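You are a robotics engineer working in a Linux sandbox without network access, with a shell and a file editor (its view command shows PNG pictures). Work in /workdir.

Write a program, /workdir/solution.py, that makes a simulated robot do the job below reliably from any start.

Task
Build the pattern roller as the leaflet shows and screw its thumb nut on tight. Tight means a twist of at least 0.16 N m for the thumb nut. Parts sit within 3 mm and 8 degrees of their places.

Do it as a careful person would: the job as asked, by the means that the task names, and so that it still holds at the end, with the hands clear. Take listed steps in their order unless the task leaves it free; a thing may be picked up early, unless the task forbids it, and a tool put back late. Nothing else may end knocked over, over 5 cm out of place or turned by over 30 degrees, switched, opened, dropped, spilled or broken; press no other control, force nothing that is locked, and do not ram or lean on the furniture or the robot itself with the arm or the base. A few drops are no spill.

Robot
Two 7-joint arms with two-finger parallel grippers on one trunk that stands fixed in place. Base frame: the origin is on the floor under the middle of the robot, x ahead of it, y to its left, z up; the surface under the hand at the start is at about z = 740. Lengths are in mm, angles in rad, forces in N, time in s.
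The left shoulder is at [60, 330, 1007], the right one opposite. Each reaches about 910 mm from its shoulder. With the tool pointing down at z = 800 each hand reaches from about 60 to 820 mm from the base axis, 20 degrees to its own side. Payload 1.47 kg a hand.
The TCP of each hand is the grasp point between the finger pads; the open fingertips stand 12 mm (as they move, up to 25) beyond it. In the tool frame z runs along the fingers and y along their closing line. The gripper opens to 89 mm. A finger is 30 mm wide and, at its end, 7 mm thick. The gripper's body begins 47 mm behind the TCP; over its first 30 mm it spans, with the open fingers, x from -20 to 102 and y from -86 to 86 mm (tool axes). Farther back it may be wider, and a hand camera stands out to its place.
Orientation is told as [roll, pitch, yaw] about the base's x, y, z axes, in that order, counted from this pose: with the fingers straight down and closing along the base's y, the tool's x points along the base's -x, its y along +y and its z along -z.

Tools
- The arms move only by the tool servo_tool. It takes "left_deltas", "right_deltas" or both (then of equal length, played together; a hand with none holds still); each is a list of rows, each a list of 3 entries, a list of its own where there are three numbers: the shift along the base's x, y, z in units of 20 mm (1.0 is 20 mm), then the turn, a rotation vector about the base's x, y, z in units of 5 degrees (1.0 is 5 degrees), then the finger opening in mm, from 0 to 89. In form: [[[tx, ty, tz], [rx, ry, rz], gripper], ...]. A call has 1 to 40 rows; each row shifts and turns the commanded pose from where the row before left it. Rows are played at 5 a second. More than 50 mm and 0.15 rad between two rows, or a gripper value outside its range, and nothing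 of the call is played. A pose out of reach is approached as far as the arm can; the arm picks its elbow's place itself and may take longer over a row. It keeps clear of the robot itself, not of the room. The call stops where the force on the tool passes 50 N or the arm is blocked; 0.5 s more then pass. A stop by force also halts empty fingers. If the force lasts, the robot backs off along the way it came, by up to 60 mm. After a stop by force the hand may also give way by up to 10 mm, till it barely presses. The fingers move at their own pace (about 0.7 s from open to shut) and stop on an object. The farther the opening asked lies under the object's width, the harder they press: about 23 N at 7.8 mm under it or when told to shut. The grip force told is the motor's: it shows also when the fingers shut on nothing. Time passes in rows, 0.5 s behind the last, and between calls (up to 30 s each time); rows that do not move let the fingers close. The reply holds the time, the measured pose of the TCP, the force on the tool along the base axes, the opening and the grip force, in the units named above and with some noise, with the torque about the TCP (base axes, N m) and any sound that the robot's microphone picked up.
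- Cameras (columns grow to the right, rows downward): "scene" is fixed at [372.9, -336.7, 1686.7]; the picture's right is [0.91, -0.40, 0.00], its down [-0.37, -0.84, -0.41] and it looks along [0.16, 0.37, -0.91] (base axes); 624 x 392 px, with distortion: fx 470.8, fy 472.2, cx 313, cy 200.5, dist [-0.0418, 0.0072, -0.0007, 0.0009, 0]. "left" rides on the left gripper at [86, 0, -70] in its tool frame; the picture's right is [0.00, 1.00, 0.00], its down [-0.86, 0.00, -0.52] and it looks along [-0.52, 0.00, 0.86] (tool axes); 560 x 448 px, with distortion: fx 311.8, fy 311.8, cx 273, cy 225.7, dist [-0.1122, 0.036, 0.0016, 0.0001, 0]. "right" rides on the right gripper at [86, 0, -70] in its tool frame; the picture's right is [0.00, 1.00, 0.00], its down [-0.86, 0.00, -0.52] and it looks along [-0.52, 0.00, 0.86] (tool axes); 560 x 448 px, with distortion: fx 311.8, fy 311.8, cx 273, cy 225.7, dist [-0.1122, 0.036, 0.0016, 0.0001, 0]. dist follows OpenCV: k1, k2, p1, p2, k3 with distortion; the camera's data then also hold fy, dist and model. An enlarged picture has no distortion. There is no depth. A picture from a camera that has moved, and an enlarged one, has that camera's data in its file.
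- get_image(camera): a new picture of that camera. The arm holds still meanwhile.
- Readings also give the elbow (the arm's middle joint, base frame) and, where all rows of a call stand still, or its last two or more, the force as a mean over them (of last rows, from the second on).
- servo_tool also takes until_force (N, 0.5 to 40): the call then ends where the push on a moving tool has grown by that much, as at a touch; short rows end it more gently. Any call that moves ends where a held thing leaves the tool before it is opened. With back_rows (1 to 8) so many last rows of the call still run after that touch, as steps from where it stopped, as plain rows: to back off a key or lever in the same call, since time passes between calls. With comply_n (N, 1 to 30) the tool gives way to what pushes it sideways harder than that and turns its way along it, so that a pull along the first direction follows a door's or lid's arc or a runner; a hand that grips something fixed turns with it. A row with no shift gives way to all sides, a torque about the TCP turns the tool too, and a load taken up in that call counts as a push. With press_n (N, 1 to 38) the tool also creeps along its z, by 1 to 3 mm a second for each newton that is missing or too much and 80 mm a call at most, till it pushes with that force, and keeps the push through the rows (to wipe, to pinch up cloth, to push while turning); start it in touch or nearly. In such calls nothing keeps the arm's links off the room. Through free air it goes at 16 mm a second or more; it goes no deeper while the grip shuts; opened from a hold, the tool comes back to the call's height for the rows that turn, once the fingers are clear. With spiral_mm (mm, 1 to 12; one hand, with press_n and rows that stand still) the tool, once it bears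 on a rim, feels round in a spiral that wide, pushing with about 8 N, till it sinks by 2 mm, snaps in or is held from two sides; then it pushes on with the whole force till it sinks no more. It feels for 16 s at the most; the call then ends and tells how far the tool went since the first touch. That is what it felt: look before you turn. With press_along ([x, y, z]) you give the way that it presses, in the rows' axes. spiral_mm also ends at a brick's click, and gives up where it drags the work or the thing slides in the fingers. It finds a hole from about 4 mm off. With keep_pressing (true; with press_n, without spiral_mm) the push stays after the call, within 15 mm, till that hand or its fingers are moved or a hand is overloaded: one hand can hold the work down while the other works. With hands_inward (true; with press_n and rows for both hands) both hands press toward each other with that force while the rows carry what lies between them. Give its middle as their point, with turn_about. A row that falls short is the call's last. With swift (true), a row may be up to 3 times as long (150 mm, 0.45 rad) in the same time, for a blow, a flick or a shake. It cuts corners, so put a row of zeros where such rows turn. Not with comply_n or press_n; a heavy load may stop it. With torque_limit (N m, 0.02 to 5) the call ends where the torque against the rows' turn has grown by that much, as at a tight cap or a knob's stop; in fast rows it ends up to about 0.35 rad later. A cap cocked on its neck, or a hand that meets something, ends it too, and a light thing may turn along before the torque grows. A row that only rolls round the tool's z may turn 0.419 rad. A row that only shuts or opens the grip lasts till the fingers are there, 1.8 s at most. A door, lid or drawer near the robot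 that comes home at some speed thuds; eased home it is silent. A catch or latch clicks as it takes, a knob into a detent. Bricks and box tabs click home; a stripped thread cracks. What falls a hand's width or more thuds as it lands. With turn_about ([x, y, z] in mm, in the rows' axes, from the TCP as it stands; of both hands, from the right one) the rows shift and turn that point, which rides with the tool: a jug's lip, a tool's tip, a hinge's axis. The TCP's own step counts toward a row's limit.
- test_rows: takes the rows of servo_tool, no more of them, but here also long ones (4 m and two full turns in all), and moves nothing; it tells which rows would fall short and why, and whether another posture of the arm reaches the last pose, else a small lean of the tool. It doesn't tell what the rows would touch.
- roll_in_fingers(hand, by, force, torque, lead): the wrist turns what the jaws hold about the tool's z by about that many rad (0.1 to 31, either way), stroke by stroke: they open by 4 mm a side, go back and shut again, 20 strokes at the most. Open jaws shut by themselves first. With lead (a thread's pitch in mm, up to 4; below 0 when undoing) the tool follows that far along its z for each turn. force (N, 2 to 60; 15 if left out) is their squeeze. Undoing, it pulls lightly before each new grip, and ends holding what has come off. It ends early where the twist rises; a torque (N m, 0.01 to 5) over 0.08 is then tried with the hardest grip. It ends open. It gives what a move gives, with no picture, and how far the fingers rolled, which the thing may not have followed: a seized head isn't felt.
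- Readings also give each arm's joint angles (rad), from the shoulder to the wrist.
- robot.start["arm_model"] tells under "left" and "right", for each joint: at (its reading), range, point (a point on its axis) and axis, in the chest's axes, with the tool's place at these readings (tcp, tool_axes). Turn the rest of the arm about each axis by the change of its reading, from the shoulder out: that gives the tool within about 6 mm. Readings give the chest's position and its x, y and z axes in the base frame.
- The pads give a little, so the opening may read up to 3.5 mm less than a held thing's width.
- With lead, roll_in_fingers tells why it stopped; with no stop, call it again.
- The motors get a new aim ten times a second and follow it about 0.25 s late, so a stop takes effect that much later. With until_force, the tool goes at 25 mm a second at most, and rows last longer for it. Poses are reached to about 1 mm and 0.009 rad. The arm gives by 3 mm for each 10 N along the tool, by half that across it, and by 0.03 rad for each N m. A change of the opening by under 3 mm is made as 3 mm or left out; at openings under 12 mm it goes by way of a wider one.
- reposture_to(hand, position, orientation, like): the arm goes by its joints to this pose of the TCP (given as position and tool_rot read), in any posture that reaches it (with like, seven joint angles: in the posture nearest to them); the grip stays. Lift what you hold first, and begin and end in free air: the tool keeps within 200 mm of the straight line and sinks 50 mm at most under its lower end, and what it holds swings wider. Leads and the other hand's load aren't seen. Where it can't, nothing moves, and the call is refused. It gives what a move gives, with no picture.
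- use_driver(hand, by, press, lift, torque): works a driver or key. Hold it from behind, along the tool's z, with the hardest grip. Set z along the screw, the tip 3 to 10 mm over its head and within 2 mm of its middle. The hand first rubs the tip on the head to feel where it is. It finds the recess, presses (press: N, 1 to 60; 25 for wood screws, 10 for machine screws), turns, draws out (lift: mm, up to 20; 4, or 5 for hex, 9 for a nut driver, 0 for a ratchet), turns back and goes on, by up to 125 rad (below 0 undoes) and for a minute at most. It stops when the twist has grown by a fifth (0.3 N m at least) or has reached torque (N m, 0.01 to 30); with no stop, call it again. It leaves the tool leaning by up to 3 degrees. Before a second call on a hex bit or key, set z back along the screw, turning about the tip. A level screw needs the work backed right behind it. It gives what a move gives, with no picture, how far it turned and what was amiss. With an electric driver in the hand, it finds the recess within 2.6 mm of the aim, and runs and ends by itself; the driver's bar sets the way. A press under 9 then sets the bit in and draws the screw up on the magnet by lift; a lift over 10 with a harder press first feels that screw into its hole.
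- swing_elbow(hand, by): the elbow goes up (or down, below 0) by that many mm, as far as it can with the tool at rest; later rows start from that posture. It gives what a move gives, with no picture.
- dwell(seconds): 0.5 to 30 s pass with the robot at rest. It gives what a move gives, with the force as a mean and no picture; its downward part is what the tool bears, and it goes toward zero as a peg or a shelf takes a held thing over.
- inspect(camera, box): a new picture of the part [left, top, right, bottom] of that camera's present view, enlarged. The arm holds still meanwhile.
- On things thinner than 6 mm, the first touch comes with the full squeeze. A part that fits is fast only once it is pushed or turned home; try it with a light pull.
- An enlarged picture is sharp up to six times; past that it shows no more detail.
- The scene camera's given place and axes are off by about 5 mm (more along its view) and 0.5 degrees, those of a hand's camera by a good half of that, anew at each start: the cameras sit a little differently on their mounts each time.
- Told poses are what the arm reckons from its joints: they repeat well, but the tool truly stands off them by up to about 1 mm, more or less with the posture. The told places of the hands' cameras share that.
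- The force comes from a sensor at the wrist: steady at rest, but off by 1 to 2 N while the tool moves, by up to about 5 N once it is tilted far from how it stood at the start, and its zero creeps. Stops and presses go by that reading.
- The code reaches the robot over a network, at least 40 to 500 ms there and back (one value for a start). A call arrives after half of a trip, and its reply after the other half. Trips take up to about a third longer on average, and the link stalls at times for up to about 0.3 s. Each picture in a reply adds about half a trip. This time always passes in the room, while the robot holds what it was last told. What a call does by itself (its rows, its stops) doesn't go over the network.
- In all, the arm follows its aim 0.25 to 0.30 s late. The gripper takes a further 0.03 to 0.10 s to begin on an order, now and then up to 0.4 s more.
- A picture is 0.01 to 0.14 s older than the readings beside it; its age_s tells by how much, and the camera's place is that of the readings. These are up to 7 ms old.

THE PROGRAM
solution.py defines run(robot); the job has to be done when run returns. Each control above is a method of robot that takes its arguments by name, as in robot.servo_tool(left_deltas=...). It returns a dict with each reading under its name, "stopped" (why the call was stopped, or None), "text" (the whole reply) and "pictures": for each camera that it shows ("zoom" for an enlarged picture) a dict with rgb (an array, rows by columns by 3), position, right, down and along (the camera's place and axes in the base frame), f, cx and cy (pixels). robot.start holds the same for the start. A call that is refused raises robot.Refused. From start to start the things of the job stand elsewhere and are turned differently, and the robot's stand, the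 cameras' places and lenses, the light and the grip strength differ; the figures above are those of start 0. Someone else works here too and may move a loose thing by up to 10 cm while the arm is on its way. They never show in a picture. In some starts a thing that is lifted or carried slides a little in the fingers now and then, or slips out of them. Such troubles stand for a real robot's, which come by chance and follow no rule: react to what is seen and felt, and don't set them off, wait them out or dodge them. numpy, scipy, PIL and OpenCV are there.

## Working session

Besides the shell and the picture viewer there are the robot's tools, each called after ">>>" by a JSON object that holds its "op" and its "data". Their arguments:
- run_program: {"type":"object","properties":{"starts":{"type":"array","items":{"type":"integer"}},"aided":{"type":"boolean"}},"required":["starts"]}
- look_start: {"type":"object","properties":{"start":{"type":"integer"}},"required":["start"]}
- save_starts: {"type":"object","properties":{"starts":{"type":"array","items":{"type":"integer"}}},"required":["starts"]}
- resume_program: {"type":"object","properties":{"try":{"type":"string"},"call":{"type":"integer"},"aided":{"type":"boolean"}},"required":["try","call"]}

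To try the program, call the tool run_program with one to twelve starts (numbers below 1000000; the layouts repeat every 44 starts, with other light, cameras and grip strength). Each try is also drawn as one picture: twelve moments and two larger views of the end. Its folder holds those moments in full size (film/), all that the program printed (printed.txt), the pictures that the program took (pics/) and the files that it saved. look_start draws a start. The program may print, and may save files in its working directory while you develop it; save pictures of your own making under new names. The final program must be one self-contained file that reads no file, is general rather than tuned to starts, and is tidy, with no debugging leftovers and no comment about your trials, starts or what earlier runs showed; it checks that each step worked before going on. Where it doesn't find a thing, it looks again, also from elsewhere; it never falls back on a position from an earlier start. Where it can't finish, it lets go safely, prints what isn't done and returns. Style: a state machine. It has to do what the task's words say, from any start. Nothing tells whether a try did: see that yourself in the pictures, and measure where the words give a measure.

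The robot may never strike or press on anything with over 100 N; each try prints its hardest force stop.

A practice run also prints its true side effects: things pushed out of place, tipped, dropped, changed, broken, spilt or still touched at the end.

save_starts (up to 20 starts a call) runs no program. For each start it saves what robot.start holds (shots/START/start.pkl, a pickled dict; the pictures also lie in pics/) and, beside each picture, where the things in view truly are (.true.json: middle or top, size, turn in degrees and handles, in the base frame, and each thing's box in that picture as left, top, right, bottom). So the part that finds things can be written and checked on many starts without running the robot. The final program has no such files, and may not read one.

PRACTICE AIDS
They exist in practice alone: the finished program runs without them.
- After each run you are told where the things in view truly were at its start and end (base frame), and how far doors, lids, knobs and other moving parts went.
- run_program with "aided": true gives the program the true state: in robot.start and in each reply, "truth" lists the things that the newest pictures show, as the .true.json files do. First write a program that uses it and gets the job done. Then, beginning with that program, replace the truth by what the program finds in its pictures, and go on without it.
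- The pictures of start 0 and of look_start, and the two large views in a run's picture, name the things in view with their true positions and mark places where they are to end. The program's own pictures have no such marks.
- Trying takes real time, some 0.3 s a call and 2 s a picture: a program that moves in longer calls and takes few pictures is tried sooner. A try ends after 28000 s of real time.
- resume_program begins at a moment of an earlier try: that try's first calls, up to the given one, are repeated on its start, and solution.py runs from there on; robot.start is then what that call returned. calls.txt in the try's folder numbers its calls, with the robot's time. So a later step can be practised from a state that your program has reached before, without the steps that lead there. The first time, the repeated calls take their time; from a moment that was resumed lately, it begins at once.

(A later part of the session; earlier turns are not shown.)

```bash
cd /workdir; cat src/d_bench.py
```

```text
# ----------------------------------------------------------------------------- the work bench

TABLE_TOP, BOARD_TOP = 740.0, 749.0
DISC_TOP, SHOULDER, AXLE_TIP = 754.0, 854.0, 865.0
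TILE = 72
FRAME_SCORE, LIKELY = 0.3, 0.33
THREAD = [(3, SHOULDER), (3, AXLE_TIP - 0.8), (2.2, AXLE_TIP), (0, AXLE_TIP)]


def on_board(profile, plain=()):
    return Shape(np.array(profile) - [0, BOARD_TOP], plain)


BARE_FRAME = on_board([(0, BOARD_TOP), (22, BOARD_TOP), (22, DISC_TOP), (4, DISC_TOP),
                       (4, SHOULDER), *THREAD], plain=(1,))
BARE_TIP = on_board([(0, 835), (4, 835), (4, SHOULDER), *THREAD], plain=(1,))
TIP_IN_CORE = on_board([(0, 850), (8, 850), (8, 850.8), (6.45, SHOULDER), (4.45, SHOULDER),
                        *THREAD], plain=(1, 2, 5))
TIP_ALONE = on_board([(0, SHOULDER), *THREAD], plain=(1,))


class Bench:
    """The work board and what is fixed on it, laid out from the axle along the frame's handle."""
    BOARD = (-70, 210, -310, 310)
    MARGIN = 200
    HANDLE_MIDDLE, HANDLE_TOP = 130, 772
    # from, to along the handle; from, to across it; top
    BLOCKS = ((-31, 13, -31, 31, DISC_TOP), (13, 75, -11, 11, DISC_TOP),
              (74, 194, -15, 15, HANDLE_TOP + 1), (99, 171, -24, 24, 769), (26, 35, 106, 115, 775))
    LEAFLET_FOOT, LEAFLET_SLOPE = 235, 1.2

    def __init__(self, axle, handle):
        self.axle = np.r_[axle[:2], BOARD_TOP]
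        self.origin = flat(axle)
        along = unit(flat(handle - axle))
        self.axes = np.array([along, np.cross(UP, along), UP])

    def world(self, local):
        return self.origin + np.asarray(local, float) @ self.axes

    def local(self, points):
        return (points - self.origin) @ self.axes.T

    def align(self, views):
        """Fits the board's place and turn to its edges."""
        u0, u1, w0, w1 = self.BOARD
        corners = np.array([(u, w, BOARD_TOP) for u, w in ((u0, w0), (u1, w0), (u1, w1), (u0, w1))])
        sides = np.roll(corners, -1, 0) - corners
        share = np.linspace(0.05, 0.95, 25)[:, None, None]
        for window in (7, 5, 4, 3, 3):
            points = self.world(corners + share * sides).reshape(-1, 3)
            directions = np.tile(unit(sides) @ self.axes, (len(share), 1))
            rows = []
            for view in views:
                errors, gains, weights = match_edges(view, points, directions, window)
                outward = np.cross(directions, UP)
                sharp = ((view.eye - points) * outward).sum(1) < 20
                rows.append((np.c_[gains[:, :2], np.cross(points - self.origin, gains)[:, 2]],
                             errors, weights * sharp))
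            step = robust_step(*map(np.concatenate, zip(*rows)), window, (2, 2, 0.03), np.zeros(3))
            self.origin = self.origin + [step[0], step[1], 0]
            self.axes = self.axes @ turn(UP, np.degrees(step[2])).T

    def inside_board(self, points):
        """How far points lie inside the board's edge; below 0 outside."""
        u, w, _ = np.moveaxis(self.local(points), -1, 0)
        u0, u1, w0, w1 = self.BOARD
        return np.min([u - u0, u1 - u, w - w0, w1 - w], 0)

    def ground(self, points):
        return np.where(self.inside_board(points) > 0, BOARD_TOP, TABLE_TOP)

    def rest(self, shape, middles, axis):
        """Where the foot of a body is that lies on the ground, its middle over these points."""
        low = shape.lowest(axis)
        bases = flat(middles - axis * shape.height / 2)
        return bases + (self.ground(bases + low) - low[2])[..., None] * UP

    def area(self, pitch):
        """A grid over the board and the table around it, up to the leaflet."""
        u0, _, w0, w1 = self.BOARD
        us = np.arange(self.LEAFLET_FOOT - pitch / 2, u0 - self.MARGIN - pitch / 2, -pitch)
        ws = np.arange(w0 - self.MARGIN, w1 + self.MARGIN + pitch / 2, pitch)
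        return self.world(np.stack(np.broadcast_arrays(us[:, None], ws, BOARD_TOP), -1))

    def on_fixture(self, point):
        u, w, _ = self.local(point)
        return any(u0 - 2 < u < u1 + 2 and w0 - 2 < w < w1 + 2 for u0, u1, w0, w1, _ in self.BLOCKS)

    def fixtures(self):
        """Points on the tops of the frame, its cleats, the peg and the leaflet."""
        points = [(u, w, top) for u0, u1, w0, w1, top in self.BLOCKS
                  for u in np.linspace(u0, u1, (u1 - u0) // 4 + 2)
                  for w in np.linspace(w0, w1, (w1 - w0) // 4 + 2)]
        points += [(self.LEAFLET_FOOT + run, w, TABLE_TOP + self.LEAFLET_SLOPE * run)
                   for run in range(0, 200, 10) for w in range(-300, 301, 10)]
        return self.world(points)


def teal_bars(view):
    """Middles and directions of teal patches that have the size of the frame's handle."""
    pitch, reach = 1.5, 300
    plane = np.r_[view.eye[:2], Bench.HANDLE_TOP] + grid(reach, pitch)
    plane = plane.reshape(-1, round(2 * reach / pitch) + 1, 3)
    hue, saturation, brightness = cv2.split(
        cv2.cvtColor(sample(view.smooth, view.project(plane)) / 255, cv2.COLOR_RGB2HSV))
    teal = (hue > 155) & (hue < 200) & (saturation > 0.25) & (brightness > 0.12)
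    teal = cv2.morphologyEx(np.uint8(teal), cv2.MORPH_OPEN, np.ones((7, 7), np.uint8))
    count, labels = cv2.connectedComponents(teal)
    for label in range(1, count):
        patch = plane[labels == label]
        variances, directions = np.linalg.eigh(np.cov(patch[:, :2].T))
        width, length = np.sqrt(12 * variances)
        if 15 < width < 45 and 95 < length < 125:
            yield patch.mean(0), np.r_[directions[:, 1], 0]


def find_frame(views):
    """The bench, from the handle and the axle beyond one of its ends; None if not seen."""
    bars = [(np.linalg.norm(view.eye - middle), middle, direction)
            for view in views for middle, direction in teal_bars(view)]
    shifts = grid(14, 1.5)
    for (_, middle, direction), end in product(sorted(bars, key=lambda bar: bar[0]), (-1, 1)):
        base = np.r_[(middle + end * Bench.HANDLE_MIDDLE * direction)[:2], BOARD_TOP]
        scores = vote(views, BARE_FRAME, Pose(base, UP), shifts, 1.5)
        if scores.max() > FRAME_SCORE:
            bench = Bench(base + shifts[scores.argmax()], middle)
            bench.align(views)
            return bench
    return None


def vote(views, shape, pose, shifts, pitch):
    """`scan` over a square of shifts in the nearest views; the best two of them count."""
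    side = round(np.sqrt(len(shifts)))
    near = sorted((view for view in views if view.frames(pose.base)),
                  key=lambda view: np.linalg.norm(view.eye - pose.base))[:3]
    if not near:
        return np.zeros(len(shifts))
    scores = [scan(view, shape, pose, shifts, pitch).reshape(side, side) for view in near]
    lenient = [(score + cv2.dilate(score, np.ones((3, 3), np.uint8))) / 2 for score in scores]
    return np.sort(lenient, axis=0)[-2:].mean(0).ravel()


def leanings(tilts, count):
    """Directions of an axis that leans by each of the tilts to `count` sides."""
    return [turn(UP, 360 * side / count) @ turn(Y, tilt) @ UP
            for tilt in tilts for side in range(count if tilt % 180 else 1)]


def resting_axes(kind):
    """The ways a part may lean, lie or stand on its head."""
    if kind is CORE:
        return leanings((95,), 48) + leanings((20, 88, 102), 24) + [-UP]
    axes = leanings((20, 35, 52, 70), 12) + leanings((90,), 24)
    return axes if kind.reversible else axes + leanings((130, 160, 180), 12)


def candidates(views, bench, shape, axes, places, reach):
    """Resting poses of a shape that show within reach of the places, as (score, shape, pose)."""
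    pitch = 2.0
    square = grid(reach, pitch)
    side = round(np.sqrt(len(square)))
    for place, axis in product(places, axes):
        bases = bench.rest(shape, place + square, axis)
        central = Pose(bases[len(bases) // 2], axis)
        scores = vote(views, shape, central, bases - central.base, pitch)
        peaks = cv2.dilate(scores.reshape(side, side), np.ones((9, 9), np.uint8)).ravel()
        for index in np.flatnonzero((scores == peaks) & (scores > LIKELY)):
            yield float(scores[index]), shape, Pose(bases[index], axis)


def cluttered_places(views, bench):
    """Places on and around the board where the views show some small thing."""
    ground = bench.area(3) + 6 * UP
    pixels = [view.project(ground) for view in views]
    clutter = np.array([sample(view.clutter, at) for view, at in zip(views, pixels)])
    distances = [np.linalg.norm(ground - view.eye, axis=2)
                 + 1000 * (sample(view.clear, at, cv2.INTER_NEAREST) == 0)
                 for view, at in zip(views, pixels)]
    level = np.median(np.take_along_axis(clutter, np.argsort(distances, 0)[:3], 0), 0)
    return ground[(level == cv2.dilate(level, np.ones((9, 9), np.uint8))) & (level > 0.2)]


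def colour_of(views, shape, pose):
    view = min(views, key=lambda view: np.linalg.norm(view.eye - pose.base)
               + 1000 * (not view.shows(pose.base[None])[0]))
    return view.colour(shape.surface(pose, 3.0, view.eye))


def locate(view, kind, bench, guess):
    """The pose of a resting part in a close view, or None if it isn't near the guess."""
    shape, pitch = kind.shape, 1.2
    middles = guess.at(shape.height / 2) + grid(12, pitch)
    trials = []
    for axis in [guess.axis, UP, *resting_axes(kind)]:
        bases = bench.rest(shape, middles, axis)
        central = Pose(bases[len(bases) // 2], axis)
        scores = scan(view, shape, central, bases - central.base, pitch)
        trials.append((scores.max(), Pose(bases[scores.argmax()], axis)))
    trials.sort(key=lambda trial: -trial[0])
    pose, found = max((fit(view, shape, pose, (4, 4, 3), 12) for _, pose in trials[:6]),
                      key=lambda result: result[1])
    if kind.reversible and pose.axis[2] < 0:
        pose = Pose(pose.at(shape.height), -pose.axis)
    level = min((TABLE_TOP, BOARD_TOP), key=lambda top: abs(top - pose.base[2]))
    if pose.tilt < 6 and abs(pose.base[2] - level) < 4.5:
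        ray = pose.at(shape.height / 2) - view.eye
        base = pose.at(shape.height / 2) + ray * (level - pose.base[2]) / ray[2]
        pose, found = fit(view, shape, Pose(np.r_[base[:2], level], UP), (3, 3, 0.01), 0.01)
    note("locate", view, kind, guess, pose, found, colour_of([view], shape, pose))
    return pose if found > kind.least_found and kind.suits(colour_of([view], shape, pose)) else None


def confirm(view, kind, pose):
    """The pose of a resting part once more, if it is still where it was; else None."""
    shifts = grid(6, 0.8)
    scores = scan(view, kind.shape, pose, shifts, 0.8)
    spread, lean = ((2, 2, 0.01), 0.01) if pose.tilt < 1 else ((2, 2, 1.5), 4)
    now, found = fit(view, kind.shape, Pose(pose.base + shifts[scores.argmax()], pose.axis),
                     spread, lean)
    note("confirm", view, kind, pose, now, found, scores.max())
    return now if found > kind.least_found and scores.max() > 0.25 else None


def locate_held(view, kind, guess, axes):
    """The pose of a part between the fingers of a tool with these axes, or None.

    It may have slid along the pads or swung about their closing line.
    """
    shape, pitch = kind.shape, 1.0
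    shifts = grid(10, pitch, axes[:, 0], axes[:, 2])
    pivot = guess.at(max(np.mean(kind.held), kind.held[1] - 17))
    trials = []
    for degrees in np.arange(-10, 11) * (1.5 if kind is CORE else 4):
        swing = turn(axes[:, 1], degrees)
        pose = Pose(pivot + swing @ (guess.base - pivot), swing @ guess.axis)
        scores = scan(view, shape, pose, shifts, pitch, kind.squeeze)
        scores -= 0.01 * np.linalg.norm(shifts, axis=1)
        trials.append((scores.max() - 0.002 * abs(degrees),
                       Pose(pose.base + shifts[scores.argmax()], pose.axis)))
    trials.sort(key=lambda trial: -trial[0])
    pose, found = max((fit(view, shape, pose, (2, 2, 2), 5, kind.squeeze) for _, pose in trials[:3]),
                      key=lambda result: result[1])
    note("held", view, kind, guess, pose, found, trials[0][0])
    return pose if trials[0][0] > 0.2 else None


def locate_tip(view, axle, in_core):
    """Where the axle stands, from its threaded tip in a close view; or None."""
    shape, shifts = TIP_IN_CORE if in_core else BARE_TIP, grid(9, 0.4)
    scores = scan(view, shape, Pose(axle, UP), shifts, 0.4)
    pose, found = fit(view, TIP_ALONE, Pose(axle + shifts[scores.argmax()], UP),
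                      (0.3, 0.3, 0.01), 0.001)
    note("tip", view, None, Pose(axle, UP), pose, found, scores.max())
    return pose.base if scores.max() > 0.3 else None


def locate_on_axle(view, kind, seat):
    """The pose of a part on the axle, at its seat or a little above it; or None."""
    shifts = np.arange(-3, 10, 0.5)[:, None] * UP
    scores = scan(view, kind.shape, seat, shifts, 1.0)
    pose, found = fit(view, kind.shape, Pose(seat.base + shifts[scores.argmax()], UP),
                      (0.5, 0.5, 2), 2)
    face = np.array([pose.at(kind.shape.height if kind is not CORE else 6)
                     + 0.8 * kind.shape.radius * (turn(UP, degrees) @ unit(flat(view.eye - pose.base)))
                     for degrees in range(-100, 101, 10)])
    note("seat", view, kind, seat, pose, found, scores.max(), view.colour(face))
    return pose if scores.max() > 0.28 and kind.suits(view.colour(face)) else None


@dataclass(eq=False)
class Part:
    kind: Kind
    pose: Pose = None
    failures: int = 0

    @property
    def middle(self):
        return self.pose.at(self.kind.shape.height / 2)

    def overlaps(self, points, radius):
        """Whether, seen from above, something that wide at the points would lie well on it."""
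        spine = self.pose.at(np.linspace(0, self.kind.shape.height, 7)[:, None])
        distances = np.linalg.norm(flat(np.atleast_2d(points)[:, None] - spine), axis=2)
        return distances.min() < 0.7 * (radius + self.kind.shape.radius)


class Scene:
    """Where the loose parts lie and which parts are on the axle."""

    def __init__(self, bench):
        self.bench = bench
        self.loose = [Part(kind) for kind in ORDER]
        self.stacked = []
        self.misses = []
        self.mistaken = []

    def seat(self, count):
        """The pose that a part has on the axle, above the first `count` parts of the order."""
        steps = [6 if kind is CORE else kind.shape.height for kind in ORDER[:count]]
        height = SHOULDER if ORDER[count] is NUT else DISC_TOP + sum(steps)
        return Pose(np.r_[self.bench.axle[:2], height], UP)

    def next_seat(self):
        return self.seat(len(self.stacked))

    def stack_points(self):
        bodies = [(BARE_FRAME, Pose(self.bench.axle, UP))]
        bodies += [(kind.shape, self.seat(count)) for count, kind in enumerate(self.stacked)]
        return np.concatenate([shape.surface(pose, 4) for shape, pose in bodies])

    def obstacles(self, but):
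        """Points on everything that stands on the board or the table, but for one part."""
        parts = [part.kind.shape.surface(part.pose, 4) for part in self.loose
                 if part is not but and part.pose is not None]
        return np.concatenate([self.bench.fixtures(), self.stack_points(), *parts])

    def was_missed(self, part):
        """Notes that a close look didn't show the part; tells whether one had failed there before."""
        before = any(miss.kind is part.kind and miss.overlaps(part.middle, 0) for miss in self.misses)
        self.misses.append(Part(part.kind, part.pose))
        return before

    def update(self, views, complete):
        """Finds the parts that aren't where they were. Views that aren't `complete` can't
        tell that a part is gone, so it then keeps its place unless it shows elsewhere."""
        if self.stacked[1:]:
            for view in views:
                view.cover(self.stack_points())
        missing = [part for part in self.loose if self._is_missing(views, part)]
        shapes = {part.kind.shape for part in missing}
        tiles = self.bench.area(TILE).reshape(-1, 3)
        self._assign(views, missing, lambda kind: kind.sure_score, [
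            found for shape in shapes
            for found in candidates(views, self.bench, shape, [UP], tiles, TILE / 2)])
        if not (missing and complete):
            return
        places = [place for place in cluttered_places(views, self.bench)
                  if not self._taken(place, 12, missing)]
        kinds = {part.kind.shape: part.kind for part in missing}
        self._assign(views, missing, lambda kind: LIKELY, [
            (score - 0.2 * self.bench.on_fixture(pose.at(shape.height / 2)), shape, pose)
            for kind in kinds.values()
            for score, shape, pose in candidates(views, self.bench, kind.shape,
                                                 [UP, *resting_axes(kind)], places,
                                                 max(18, 0.55 * kind.shape.height))])
        for part in missing:
            part.pose = None

    @staticmethod
    def _is_missing(views, part):
        if part.pose is None:
            return True
        outline = part.kind.shape.surface(part.pose, 6)
        showing = [view for view in views if view.shows(outline).mean() > 0.9]
        return bool(showing) and (vote(showing, part.kind.shape, part.pose, grid(4, 2), 2).max()
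                                  < 0.8 * part.kind.sure_score)

    def _taken(self, points, radius, missing):
        return any(part.overlaps(points, radius) for part in self.loose if part not in missing)

    def _assign(self, views, missing, least_score, proposals):
        """Gives the best free proposals to the missing parts and takes these off the list."""
        for score, shape, pose in sorted(proposals, key=lambda proposal: -proposal[0]):
            spine = pose.at(np.linspace(0, shape.height, 7)[:, None])
            takers = [part for part in missing
                      if part.kind.shape is shape and score > least_score(part.kind)
                      and not any(wrong.kind is part.kind and wrong.overlaps(spine, 0)
                                  for wrong in self.mistaken)]
            if not takers or self._taken(spine, shape.radius, missing):
                continue
            colour = colour_of(views, shape, pose)
            takers = [part for part in takers if part.kind.suits(colour)]
            if takers:
                part = min(takers, key=lambda part: 1000 if part.pose is None
                           else np.linalg.norm(part.pose.base - pose.base))
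                part.pose = pose
                note("found", part.kind.name, pose, score)
                missing.remove(part)
```

```bash
cd /workdir; cat src/e_gripper.py src/f_plan.py
```

```text
# ------------------------------------------------------------------------------- the gripper

OPEN = 89.0
CLEAR_HEIGHT = AXLE_TIP + 18   # what travels stays above this
CAMERA_AT = np.array([86.0, 0.0, -70.0])
CAMERA_AXES = np.array([[0, 1, 0], [-0.8557, 0, -0.5174], [-0.5174, 0, 0.8557]])
DOWN = np.diag([1.0, -1.0, -1.0])   # fingers down, the camera on the far side


def tip_reach(gap):
    """How far the fingertips stand beyond the TCP; they swing on links."""
    return np.sqrt(55 ** 2 - ((gap - 18) / 2) ** 2) - 29.8


def finger_boxes(narrow, wide):
    """The room a finger sweeps between two openings: x from, to, |y| from, to, and front z."""
    inner, outer, tip = narrow / 2, wide / 2, tip_reach(narrow)
    return np.array([(-15, 15, inner, outer + 8, tip), (-15, 15, inner, outer + 14, tip - 12),
                     (-18, 18, inner, outer + 28, tip - 38), (-20, 20, inner, outer + 46, tip - 54)])


BODY_BOXES = np.array([(-22, 28, -52, 52, -47), (-37, 37, -52, 52, -62), (-58, 0, -13, 13, -83),
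                       (68, 110, -15, 15, -59), (0, 110, -15, 15, -88), (-70, 70, -70, 70, -150)])


def clearance(points, boxes):
    """Least distance from points in the tool's axes to boxes that reach back without end."""
    if not len(points):
        return np.inf
    x, y, z = points[:, :1], np.abs(points[:, 1:2]), points[:, 2:]
    x0, x1, y0, y1, front = boxes.T
    beyond = np.array([np.maximum(x0 - x, x - x1), np.maximum(y0 - y, y - y1), z - front])
    outside = np.linalg.norm(np.maximum(beyond, 0), axis=0)
    return float(np.where(outside > 0, outside, beyond.max(0)).min())


def underside(width, opening):
    """Points, in the tool's axes, that come nearest to the ground in a grasp."""
    tips = [(x, side * y, tip_reach(gap)) for gap in (width, opening) for side in (-1, 1)
            for y in (gap / 2, gap / 2 + 8) for x in np.linspace(-15, 15, 13)]
    boxes = np.vstack([finger_boxes(opening, opening)[1:], BODY_BOXES])
    corners = [(x, side * y1, front + 5) for x0, x1, _, y1, front in boxes
               for x in (x0, x1) for side in (-1, 1)]
    return np.array(tips + corners)


def heading(axes):
    """How far the tool is turned about the vertical from `DOWN`."""
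    upright = shortest_turn(axes[:, 2], -UP) @ axes
    return float(np.degrees(np.arctan2(upright[1, 0], upright[0, 0])))


def fingertip_edges():
    """Edges of the open fingertips that stand out against the ground, in the tool's axes."""
    inner = 44.4
    lines = np.array([[(-10, inner, 10.75), (10, inner, 10.75)],
                      [(-14.4, inner, 4.5), (-14.4, inner, -11.5)],
                      [(15.2, inner + 2.8, 10.65), (15.2, inner + 5.5, 10.65)],
                      [(15.2, inner + 7.6, 8.5), (15.2, inner + 7.6, 2.5)]])
    start, end = np.concatenate([lines, lines * [1, -1, 1]]).transpose(1, 0, 2)
    share = np.linspace(0, 1, 12)[:, None, None]
    return ((start + share * (end - start)).reshape(-1, 3),
            np.tile(unit(end - start), (len(share), 1)))


def tool_axes(picture):
    return np.array([picture["right"], picture["down"], picture["along"]]).T @ CAMERA_AXES


def in_tool_axes(picture):
    right, down, along = CAMERA_AXES
    return {**picture, "position": CAMERA_AT, "right": right, "down": down, "along": along}


def camera_offset(pictures):
    """How far a hand camera sits off its told place, from the open fingers in its pictures."""
    points, directions = fingertip_edges()
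    views = [View(in_tool_axes(picture)) for picture in pictures]
    shifts = np.array(list(product(np.arange(-9.0, 9.1), repeat=3)))
    shift = shifts[sum(edge_scores(view, points, directions, shifts, 1.0)
                       for view in views).argmax()]
    for window in (2, 1.5, 1, 0.8, 0.6, 0.6):
        matches = [match_edges(view, points + shift, directions, window) for view in views]
        errors, gains, weights = map(np.concatenate, zip(*matches))
        shift = shift + robust_step(gains, errors, weights, window, np.full(3, 5.0), -shift)
    return -shift


class Slipped(Exception):
    """The held part has left the fingers."""


class Blocked(Exception):
    """A move through free air met something."""


class Hand:
    """One arm with its gripper and camera."""
    WRIST_BEHIND, WRIST_ASIDE, ARM_LENGTH = 247, 76, 649
    MID_JOINTS = [0.4, -0.4, -0.25, 2.05, -0.1, 1.45, 0.1]

    def __init__(self, robot, side):
        self.robot, self.side = robot, side
        self.outward = 1 if side == "left" else -1
        self.shoulder = np.array([60, 330 * self.outward, 1007])
        self.home = np.array([380, 360 * self.outward, 1030])
        self.lens = robot.start["pictures"][side]
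        self.eye_offset = None
        self.opening = OPEN
        self.read(robot.start)

    def read(self, reply):
        self.position = np.array(reply[f"{self.side}_position"], float)
        rotation = Rotation.from_euler("xyz", reply[f"{self.side}_tool_rot"]).as_matrix()
        self.axes = rotation @ np.diag([-1.0, 1.0, -1.0])
        self.gap = reply[f"{self.side}_finger_gap"]
        note("read", self.side, reply)
        return reply.get("stopped") or ""

    def relative(self, pose):
        return Pose((pose.base - self.position) @ self.axes, pose.axis @ self.axes)

    def carried(self, held):
        """A pose in the base frame, from one in the tool's axes."""
        return Pose(self.position + self.axes @ held.base, self.axes @ held.axis)

    def holds(self, kind):
        return -4 < self.gap - kind.width < 2.5

    def stretch(self, position, axes):
        """The share of the arm's length that a pose takes."""
        arm = axes.T @ (position - self.shoulder)
        return np.hypot(arm[2] - self.WRIST_BEHIND,
                        np.hypot(*arm[:2]) - self.WRIST_ASIDE) / self.ARM_LENGTH

    def row(self, shift=(0, 0, 0), rotation=(0, 0, 0)):
        return [[float(mm) / 20 for mm in shift], [float(degrees) / 5 for degrees in rotation],
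                float(self.opening)]

    def rows(self, path, step, swing=8.0):
        """Rows through (position, axes) waypoints, each at most `step` mm and `swing` degrees."""
        rows = []
        for (start, before), (end, after) in zip([(self.position, self.axes), *path], path):
            rotation = np.degrees(Rotation.from_matrix(after @ before.T).as_rotvec())
            count = int(max(np.linalg.norm(end - start) / step, np.linalg.norm(rotation) / swing)) + 1
            rows += [self.row((end - start) / count, rotation / count)] * count
        return rows

    def play(self, rows, **options):
        """Plays rows; tells whether they ended at a touch that the options ask for."""
        for first in range(0, len(rows), 40):
            stopped = self.read(self.robot.servo_tool(
                **{f"{self.side}_deltas": rows[first:first + 40]}, **options))
            if "left the tool" in stopped:
                raise Slipped
            if stopped and not options:
                raise Blocked
            if stopped:
                return True
        return False

    def move(self, *path, step=40.0):
        self.play(self.rows(path, step) + [self.row()])

    def shift(self, by, step=40.0):
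        self.move((self.position + by, self.axes), step=step)

    def settle(self, point, place, tolerance):
        """Corrects sideways until a point in the tool's axes is over a place."""
        for _ in range(2):
            error = flat(place - self.position - self.axes @ point)
            if np.linalg.norm(error) > tolerance:
                self.shift(error)

    def feel(self, direction, legs, force=3.5):
        """Goes straight on by legs of (length, step); tells whether the tool touched something."""
        rows = []
        for length, step in legs:
            count = int(np.ceil(max(length, 0) / step))
            rows += [self.row(direction * length / max(count, 1))] * count
        return self.play(rows, until_force=force)

    def set_opening(self, opening):
        self.opening = min(opening, OPEN)
        self.play([self.row()] * 3)

    def withdraw(self, margin=0.0):
        """Goes back along the fingers until the gripper is that far above everything."""
        lowest = self.position[2] + (underside(self.gap, self.gap) @ self.axes[2]).min()
        if lowest < CLEAR_HEIGHT + margin - 2:
            self.shift(self.axes[:, 2] * (CLEAR_HEIGHT + margin - lowest) / min(self.axes[2, 2], -0.4))

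    def go_home(self):
        if np.linalg.norm(self.position - self.home) > 10:
            self.opening = OPEN
            self.move((self.home, DOWN))

    def can_reach(self, *path):
        reply = self.robot.test_rows(**{f"{self.side}_deltas": self.rows(path, 150, 30)})
        note("test", reply["text"][:200])
        return "every row is in reach" in reply["text"]

    def unwind(self):
        """Goes home with the wrist in the middle of its range."""
        self.read(self.robot.reposture_to(hand=self.side, position=self.home.tolist(),
                                          orientation=[0, 0, np.pi], like=self.MID_JOINTS))

    def screw(self, radians, torque, pitch):
        """Turns what is between the fingers; tells whether the twist rose to that torque."""
        stopped = self.read(self.robot.roll_in_fingers(hand=self.side, by=radians, force=10,
                                                       torque=torque, lead=pitch))
        self.opening = self.gap
        return "rose to the torque" in stopped

    def placed(self, picture):
        """A picture with the camera's place reckoned from the TCP, as the fingers' place is."""
        note("picture", self.side, picture)
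        return {**picture, "position": self.position + tool_axes(picture) @ CAMERA_AT}

    def take_picture(self):
        return self.placed(self.robot.get_image(camera=self.side)["pictures"][self.side])

    def view(self, picture):
        """The view of a picture, from where the camera truly sits."""
        return View(picture, tool_axes(picture) @ self.eye_offset)

    def wide_view(self, picture):
        """The view of a whole picture, with the open fingers marked as hiding what is behind."""
        view, axes = self.view(picture), tool_axes(picture)
        tcp = picture["position"] - axes @ CAMERA_AT
        for (x0, x1, y0, y1, front), side in product(finger_boxes(OPEN, OPEN)[:3], (-1, 1)):
            corners = product((x0, x1), (side * (y0 - 1), side * y1), (front, front - 28))
            view.cover(tcp + np.array(list(corners)) @ axes.T)
        return view

    def close_view(self, shape, pose, margin):
        """An enlarged view of a body with a margin in mm around it."""
        whole = View(in_tool_axes(self.lens), self.eye_offset)
        points = shape.surface(self.relative(pose), 5)
        pixels = whole.project(points)
        size = np.array(whole.clear.shape[::-1])
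        half = np.ptp(pixels, axis=0) / 2 + margin * whole.scale(points.mean(0))
        half = size * np.clip((half / size).max(), 1 / 12, 1 / 2)
        middle = np.clip((pixels.min(0) + pixels.max(0)) / 2, half, size - half)
        box = [int(edge) for edge in np.r_[middle - half, middle + half]]
        return self.view(self.placed(self.robot.inspect(camera=self.side, box=box)["pictures"]["zoom"]))


def camera_over(point, height):
    """The tool pose that has the camera look down on a point from that height."""
    axes = turn(Y, -22) @ DOWN
    return np.r_[point[:2], height] - axes @ CAMERA_AT, axes

# ---------------------------------------------------------------------------------- planning

TIP_CLEARANCE = 1.1            # between the fingertips and the ground
MOST_SKEW = 21                 # of a part in the fingers, for it to go straight to the axle
MOST_HEADING = 131


@dataclass
class Grasp:
    hand: Hand
    position: np.ndarray
    axes: np.ndarray
    opening: float
    cost: float

    def before(self, distance):
        """The pose on the way in that is still that far from the grasp."""
        return self.position - distance * self.axes[:, 2], self.axes

    def entry(self, width):
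        """Where the way in begins, with the whole gripper above everything."""
        lowest = self.position[2] + (underside(width, self.opening) @ self.axes[2]).min()
        return self.before(max(CLEAR_HEIGHT - lowest, 50) / -self.axes[2, 2])

    def relative(self, pose):
        return Pose((pose.base - self.position) @ self.axes, pose.axis @ self.axes)


def skew(held):
    """The angle between a held part's axis (in the tool's axes) and the fingers."""
    return angle(held.axis, -UP)


def nearer_end_up(part, axes):
    """The pose of a part that is the same both ways, with its top toward the gripper."""
    if part.kind.reversible and part.pose.axis @ axes[:, 2] > 0:
        return Pose(part.pose.at(part.kind.shape.height), -part.pose.axis)
    return part.pose


def levelled(held, lean=0.0):
    """Tool axes, with no heading, that stand a held part upright or leave it that much lean."""
    upright = shortest_turn(DOWN @ held.axis, UP) @ DOWN
    return turn(unit(np.cross(upright[:, 2], -UP)), min(lean, skew(held))) @ upright


def letting_go(kind, held):
    """How to stand a held part on flat ground: (fall, tool axes, height of the TCP)."""
    options = []
    for lean in (0, 7) if kind is CORE else (0, 8, 16):
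        axes = levelled(held, lean)
        foot = (axes @ held.base + kind.shape.lowest(axes @ held.axis))[2]
        gripper = (underside(kind.width, kind.width + 14) @ axes[2]).min() - 0.5
        height = -min(foot, gripper)
        options.append((height + foot + 0.12 * lean, axes, height))
    return min(options, key=lambda option: option[0])


def grip_options(part, bench):
    """Ways to have the pads on a part without touching the ground: (position, axes, cost)."""
    kind, poses = part.kind, [part.pose]
    if kind.reversible and part.pose.tilt > 60:
        poses.append(Pose(part.pose.at(kind.shape.height), -part.pose.axis))
    low, high = kind.held
    anchor = (low + high) / 2 if part.pose.tilt > 45 else max((low + high) / 2, high - 17)
    depths = np.arange(min(anchor - TIP_CLEARANCE, 20), 0.4, -0.4)
    points = underside(kind.width, kind.width + 14)
    margin = 0 if abs(bench.inside_board(part.middle)) < kind.shape.radius - 3 else 3
    skews = (0, 6, 10, 14, 20, 28, 36, 42, 48, 54)
    for pose, roll, slant, aside in product(poses, range(0, 360, 10),
                                            {sign * degrees for degrees in skews for sign in (1, -1)},
                                            (0, -3, 3, -7, 7)):
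        level = unit(np.cross(UP, pose.axis)) if pose.tilt > 3 else across(pose.axis)[1]
        closing = turn(pose.axis, roll) @ level
        fingers = turn(closing, slant) @ -pose.axis
        axes = np.stack([np.cross(closing, fingers), closing, fingers], 1)
        lean = angle(fingers, -UP)
        if lean > 57 or abs(closing[2]) > 0.3 or abs(heading(axes)) > MOST_HEADING or aside and not slant:
            continue
        offsets = np.c_[np.full_like(depths, aside), 0 * depths, depths - tip_reach(kind.width)]
        positions = pose.at(anchor) + offsets @ axes.T
        reached = positions[:, None] + points @ axes.T
        ground = np.where(bench.inside_board(reached) > -margin, BOARD_TOP, TABLE_TOP)
        overhang = (-(reached - pose.base) @ pose.axis)[:, :104].max(1)
        allowed = -0.7 if abs(slant) < MOST_SKEW else 4
        fits = ((reached[..., 2] - ground).min(1) > TIP_CLEARANCE - 0.05) & (overhang < allowed)
        if fits.any():
            first = fits.argmax()
            cost = (0.04 * abs(slant) + 0.03 * abs(aside) + 0.004 * abs(heading(axes))
                    + 2 * (1 - depths[first] / depths[0]) + 0.03 * max(lean - 40, 0))
            yield pose, positions[first], axes, cost


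def plan_grasp(part, scene, hands):
    """The best grasp that is in reach and keeps clear of everything else, or None."""
    kind = part.kind
    obstacles = scene.obstacles(but=part)
    obstacles = obstacles[np.linalg.norm(flat(obstacles - part.middle), axis=1) < 230]
    near = obstacles[np.linalg.norm(flat(obstacles - part.middle), axis=1) < 120]
    tall = obstacles[obstacles[:, 2] > part.pose.base[2] + 15]
    tall = np.vstack([tall, kind.shape.surface(part.pose, 4)])
    options = []
    for (pose, position, axes, cost), hand, spare in product(grip_options(part, scene.bench),
                                                             hands, (14, 8)):
        grasp = Grasp(hand, position, axes, min(kind.width + spare, OPEN), cost)
        stretch = hand.stretch(position, axes)
        grasp.cost += 20 * max(stretch - 0.95, 0) + 0.08 * (14 - spare) + 1.5 * (hand is not hands[0])
        if stretch < 0.985:
            options.append((grasp, pose))
    ranked = []
    for grasp, pose in sorted(options, key=lambda option: option[0].cost):
        if len(ranked) >= 12 and grasp.cost > sorted(other.cost for other in ranked)[11]:
            break
        if grasp.hand.stretch(*grasp.entry(kind.width)) > 0.988:
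            continue
        if skew(grasp.relative(pose)) > MOST_SKEW:
            grasp.cost += 3 + 0.6 * letting_go(kind, grasp.relative(pose))[0]
        at_fingers = clearance((near - grasp.position) @ grasp.axes,
                               finger_boxes(kind.width, grasp.opening))
        at_body = clearance((tall - grasp.position) @ grasp.axes, BODY_BOXES)
        if at_fingers > 1.2 and at_body > 3:
            grasp.cost += 0.4 * max(6 - at_fingers, 0) + 0.2 * max(12 - at_body, 0)
            ranked.append(grasp)
    for grasp in sorted(ranked, key=lambda grasp: grasp.cost):
        if grasp.hand.can_reach(grasp.entry(kind.width), grasp.before(0)):
            return grasp
    return None


def plan_release(hand, part, held, scene):
    """A pose in which to let go of a held part on free, flat ground; or None."""
    kind, bench = part.kind, scene.bench
    _, upright, height = letting_go(kind, held)
    obstacles = scene.obstacles(but=part)
    boxes = np.vstack([finger_boxes(kind.width, kind.width + 14), BODY_BOXES])
    points = underside(kind.width, kind.width + 14)
    spots = bench.area(30).reshape(-1, 3)
    spots = spots[(np.abs(bench.inside_board(spots)) > 50) & (bench.inside_board(spots) > -130)]
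    options = []
    for spot, degrees in product(spots, range(-120, 121, 30)):
        axes = turn(UP, degrees) @ upright
        position = flat(spot - axes @ held.base) + (bench.ground(spot) + height) * UP
        distance = np.linalg.norm(flat(spot - hand.shoulder))
        toward_robot = max(axes[:, 2] @ unit(flat(hand.shoulder - spot)), 0)
        if hand.stretch(position, axes) < 0.95 and 350 < distance < 680:
            cost = np.linalg.norm(flat(spot - hand.position)) + abs(degrees) + 300 * toward_robot
            options.append((cost, spot, Grasp(hand, position, axes, kind.width + 14, cost)))
    tests = 0
    for _, spot, release in sorted(options, key=lambda option: option[0]):
        reached = release.position + points @ release.axes.T
        if (np.linalg.norm(flat(obstacles - spot), axis=1).min() > kind.shape.radius + 40
                and (reached[:, 2] - bench.ground(reached)).min() > 0
                and clearance((obstacles - release.position) @ release.axes, boxes) > 12):
            above = np.r_[release.position[:2], hand.position[2]], release.axes
            if hand.can_reach(above, release.before(0), release.entry(kind.width)):
                return release
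            tests += 1
            if tests > 30:
                break
    return None


def over_axle(hand, held, axle, aside):
    """The tool pose, within easy reach, that holds a part upright beside the axle's tip."""
    options = []
    for degrees in range(-120, 121, 20):
        axes = turn(UP, degrees) @ levelled(held)
        foot = np.r_[axle[:2], CLEAR_HEIGHT] - aside * unit(flat(axes[:, 0]))
        stretch = hand.stretch(np.r_[axle[:2], CLEAR_HEIGHT] - axes @ held.base, axes)
        options.append((abs(degrees) + 5000 * max(stretch - 0.95, 0), foot - axes @ held.base, axes))
    return min(options, key=lambda option: option[0])[1:]


def lowest_foot(axes, held, scene):
    """How far down the axle a part can be led before the gripper's body meets the tip."""
    seat, points = scene.next_seat().base, scene.stack_points()
    for height in np.arange(SHOULDER, seat[2], -1.0):
        position = np.r_[seat[:2], height - 3] - axes @ held.base
        if clearance((points - position) @ axes, BODY_BOXES) < 2:
            return height
    return seat[2]
```

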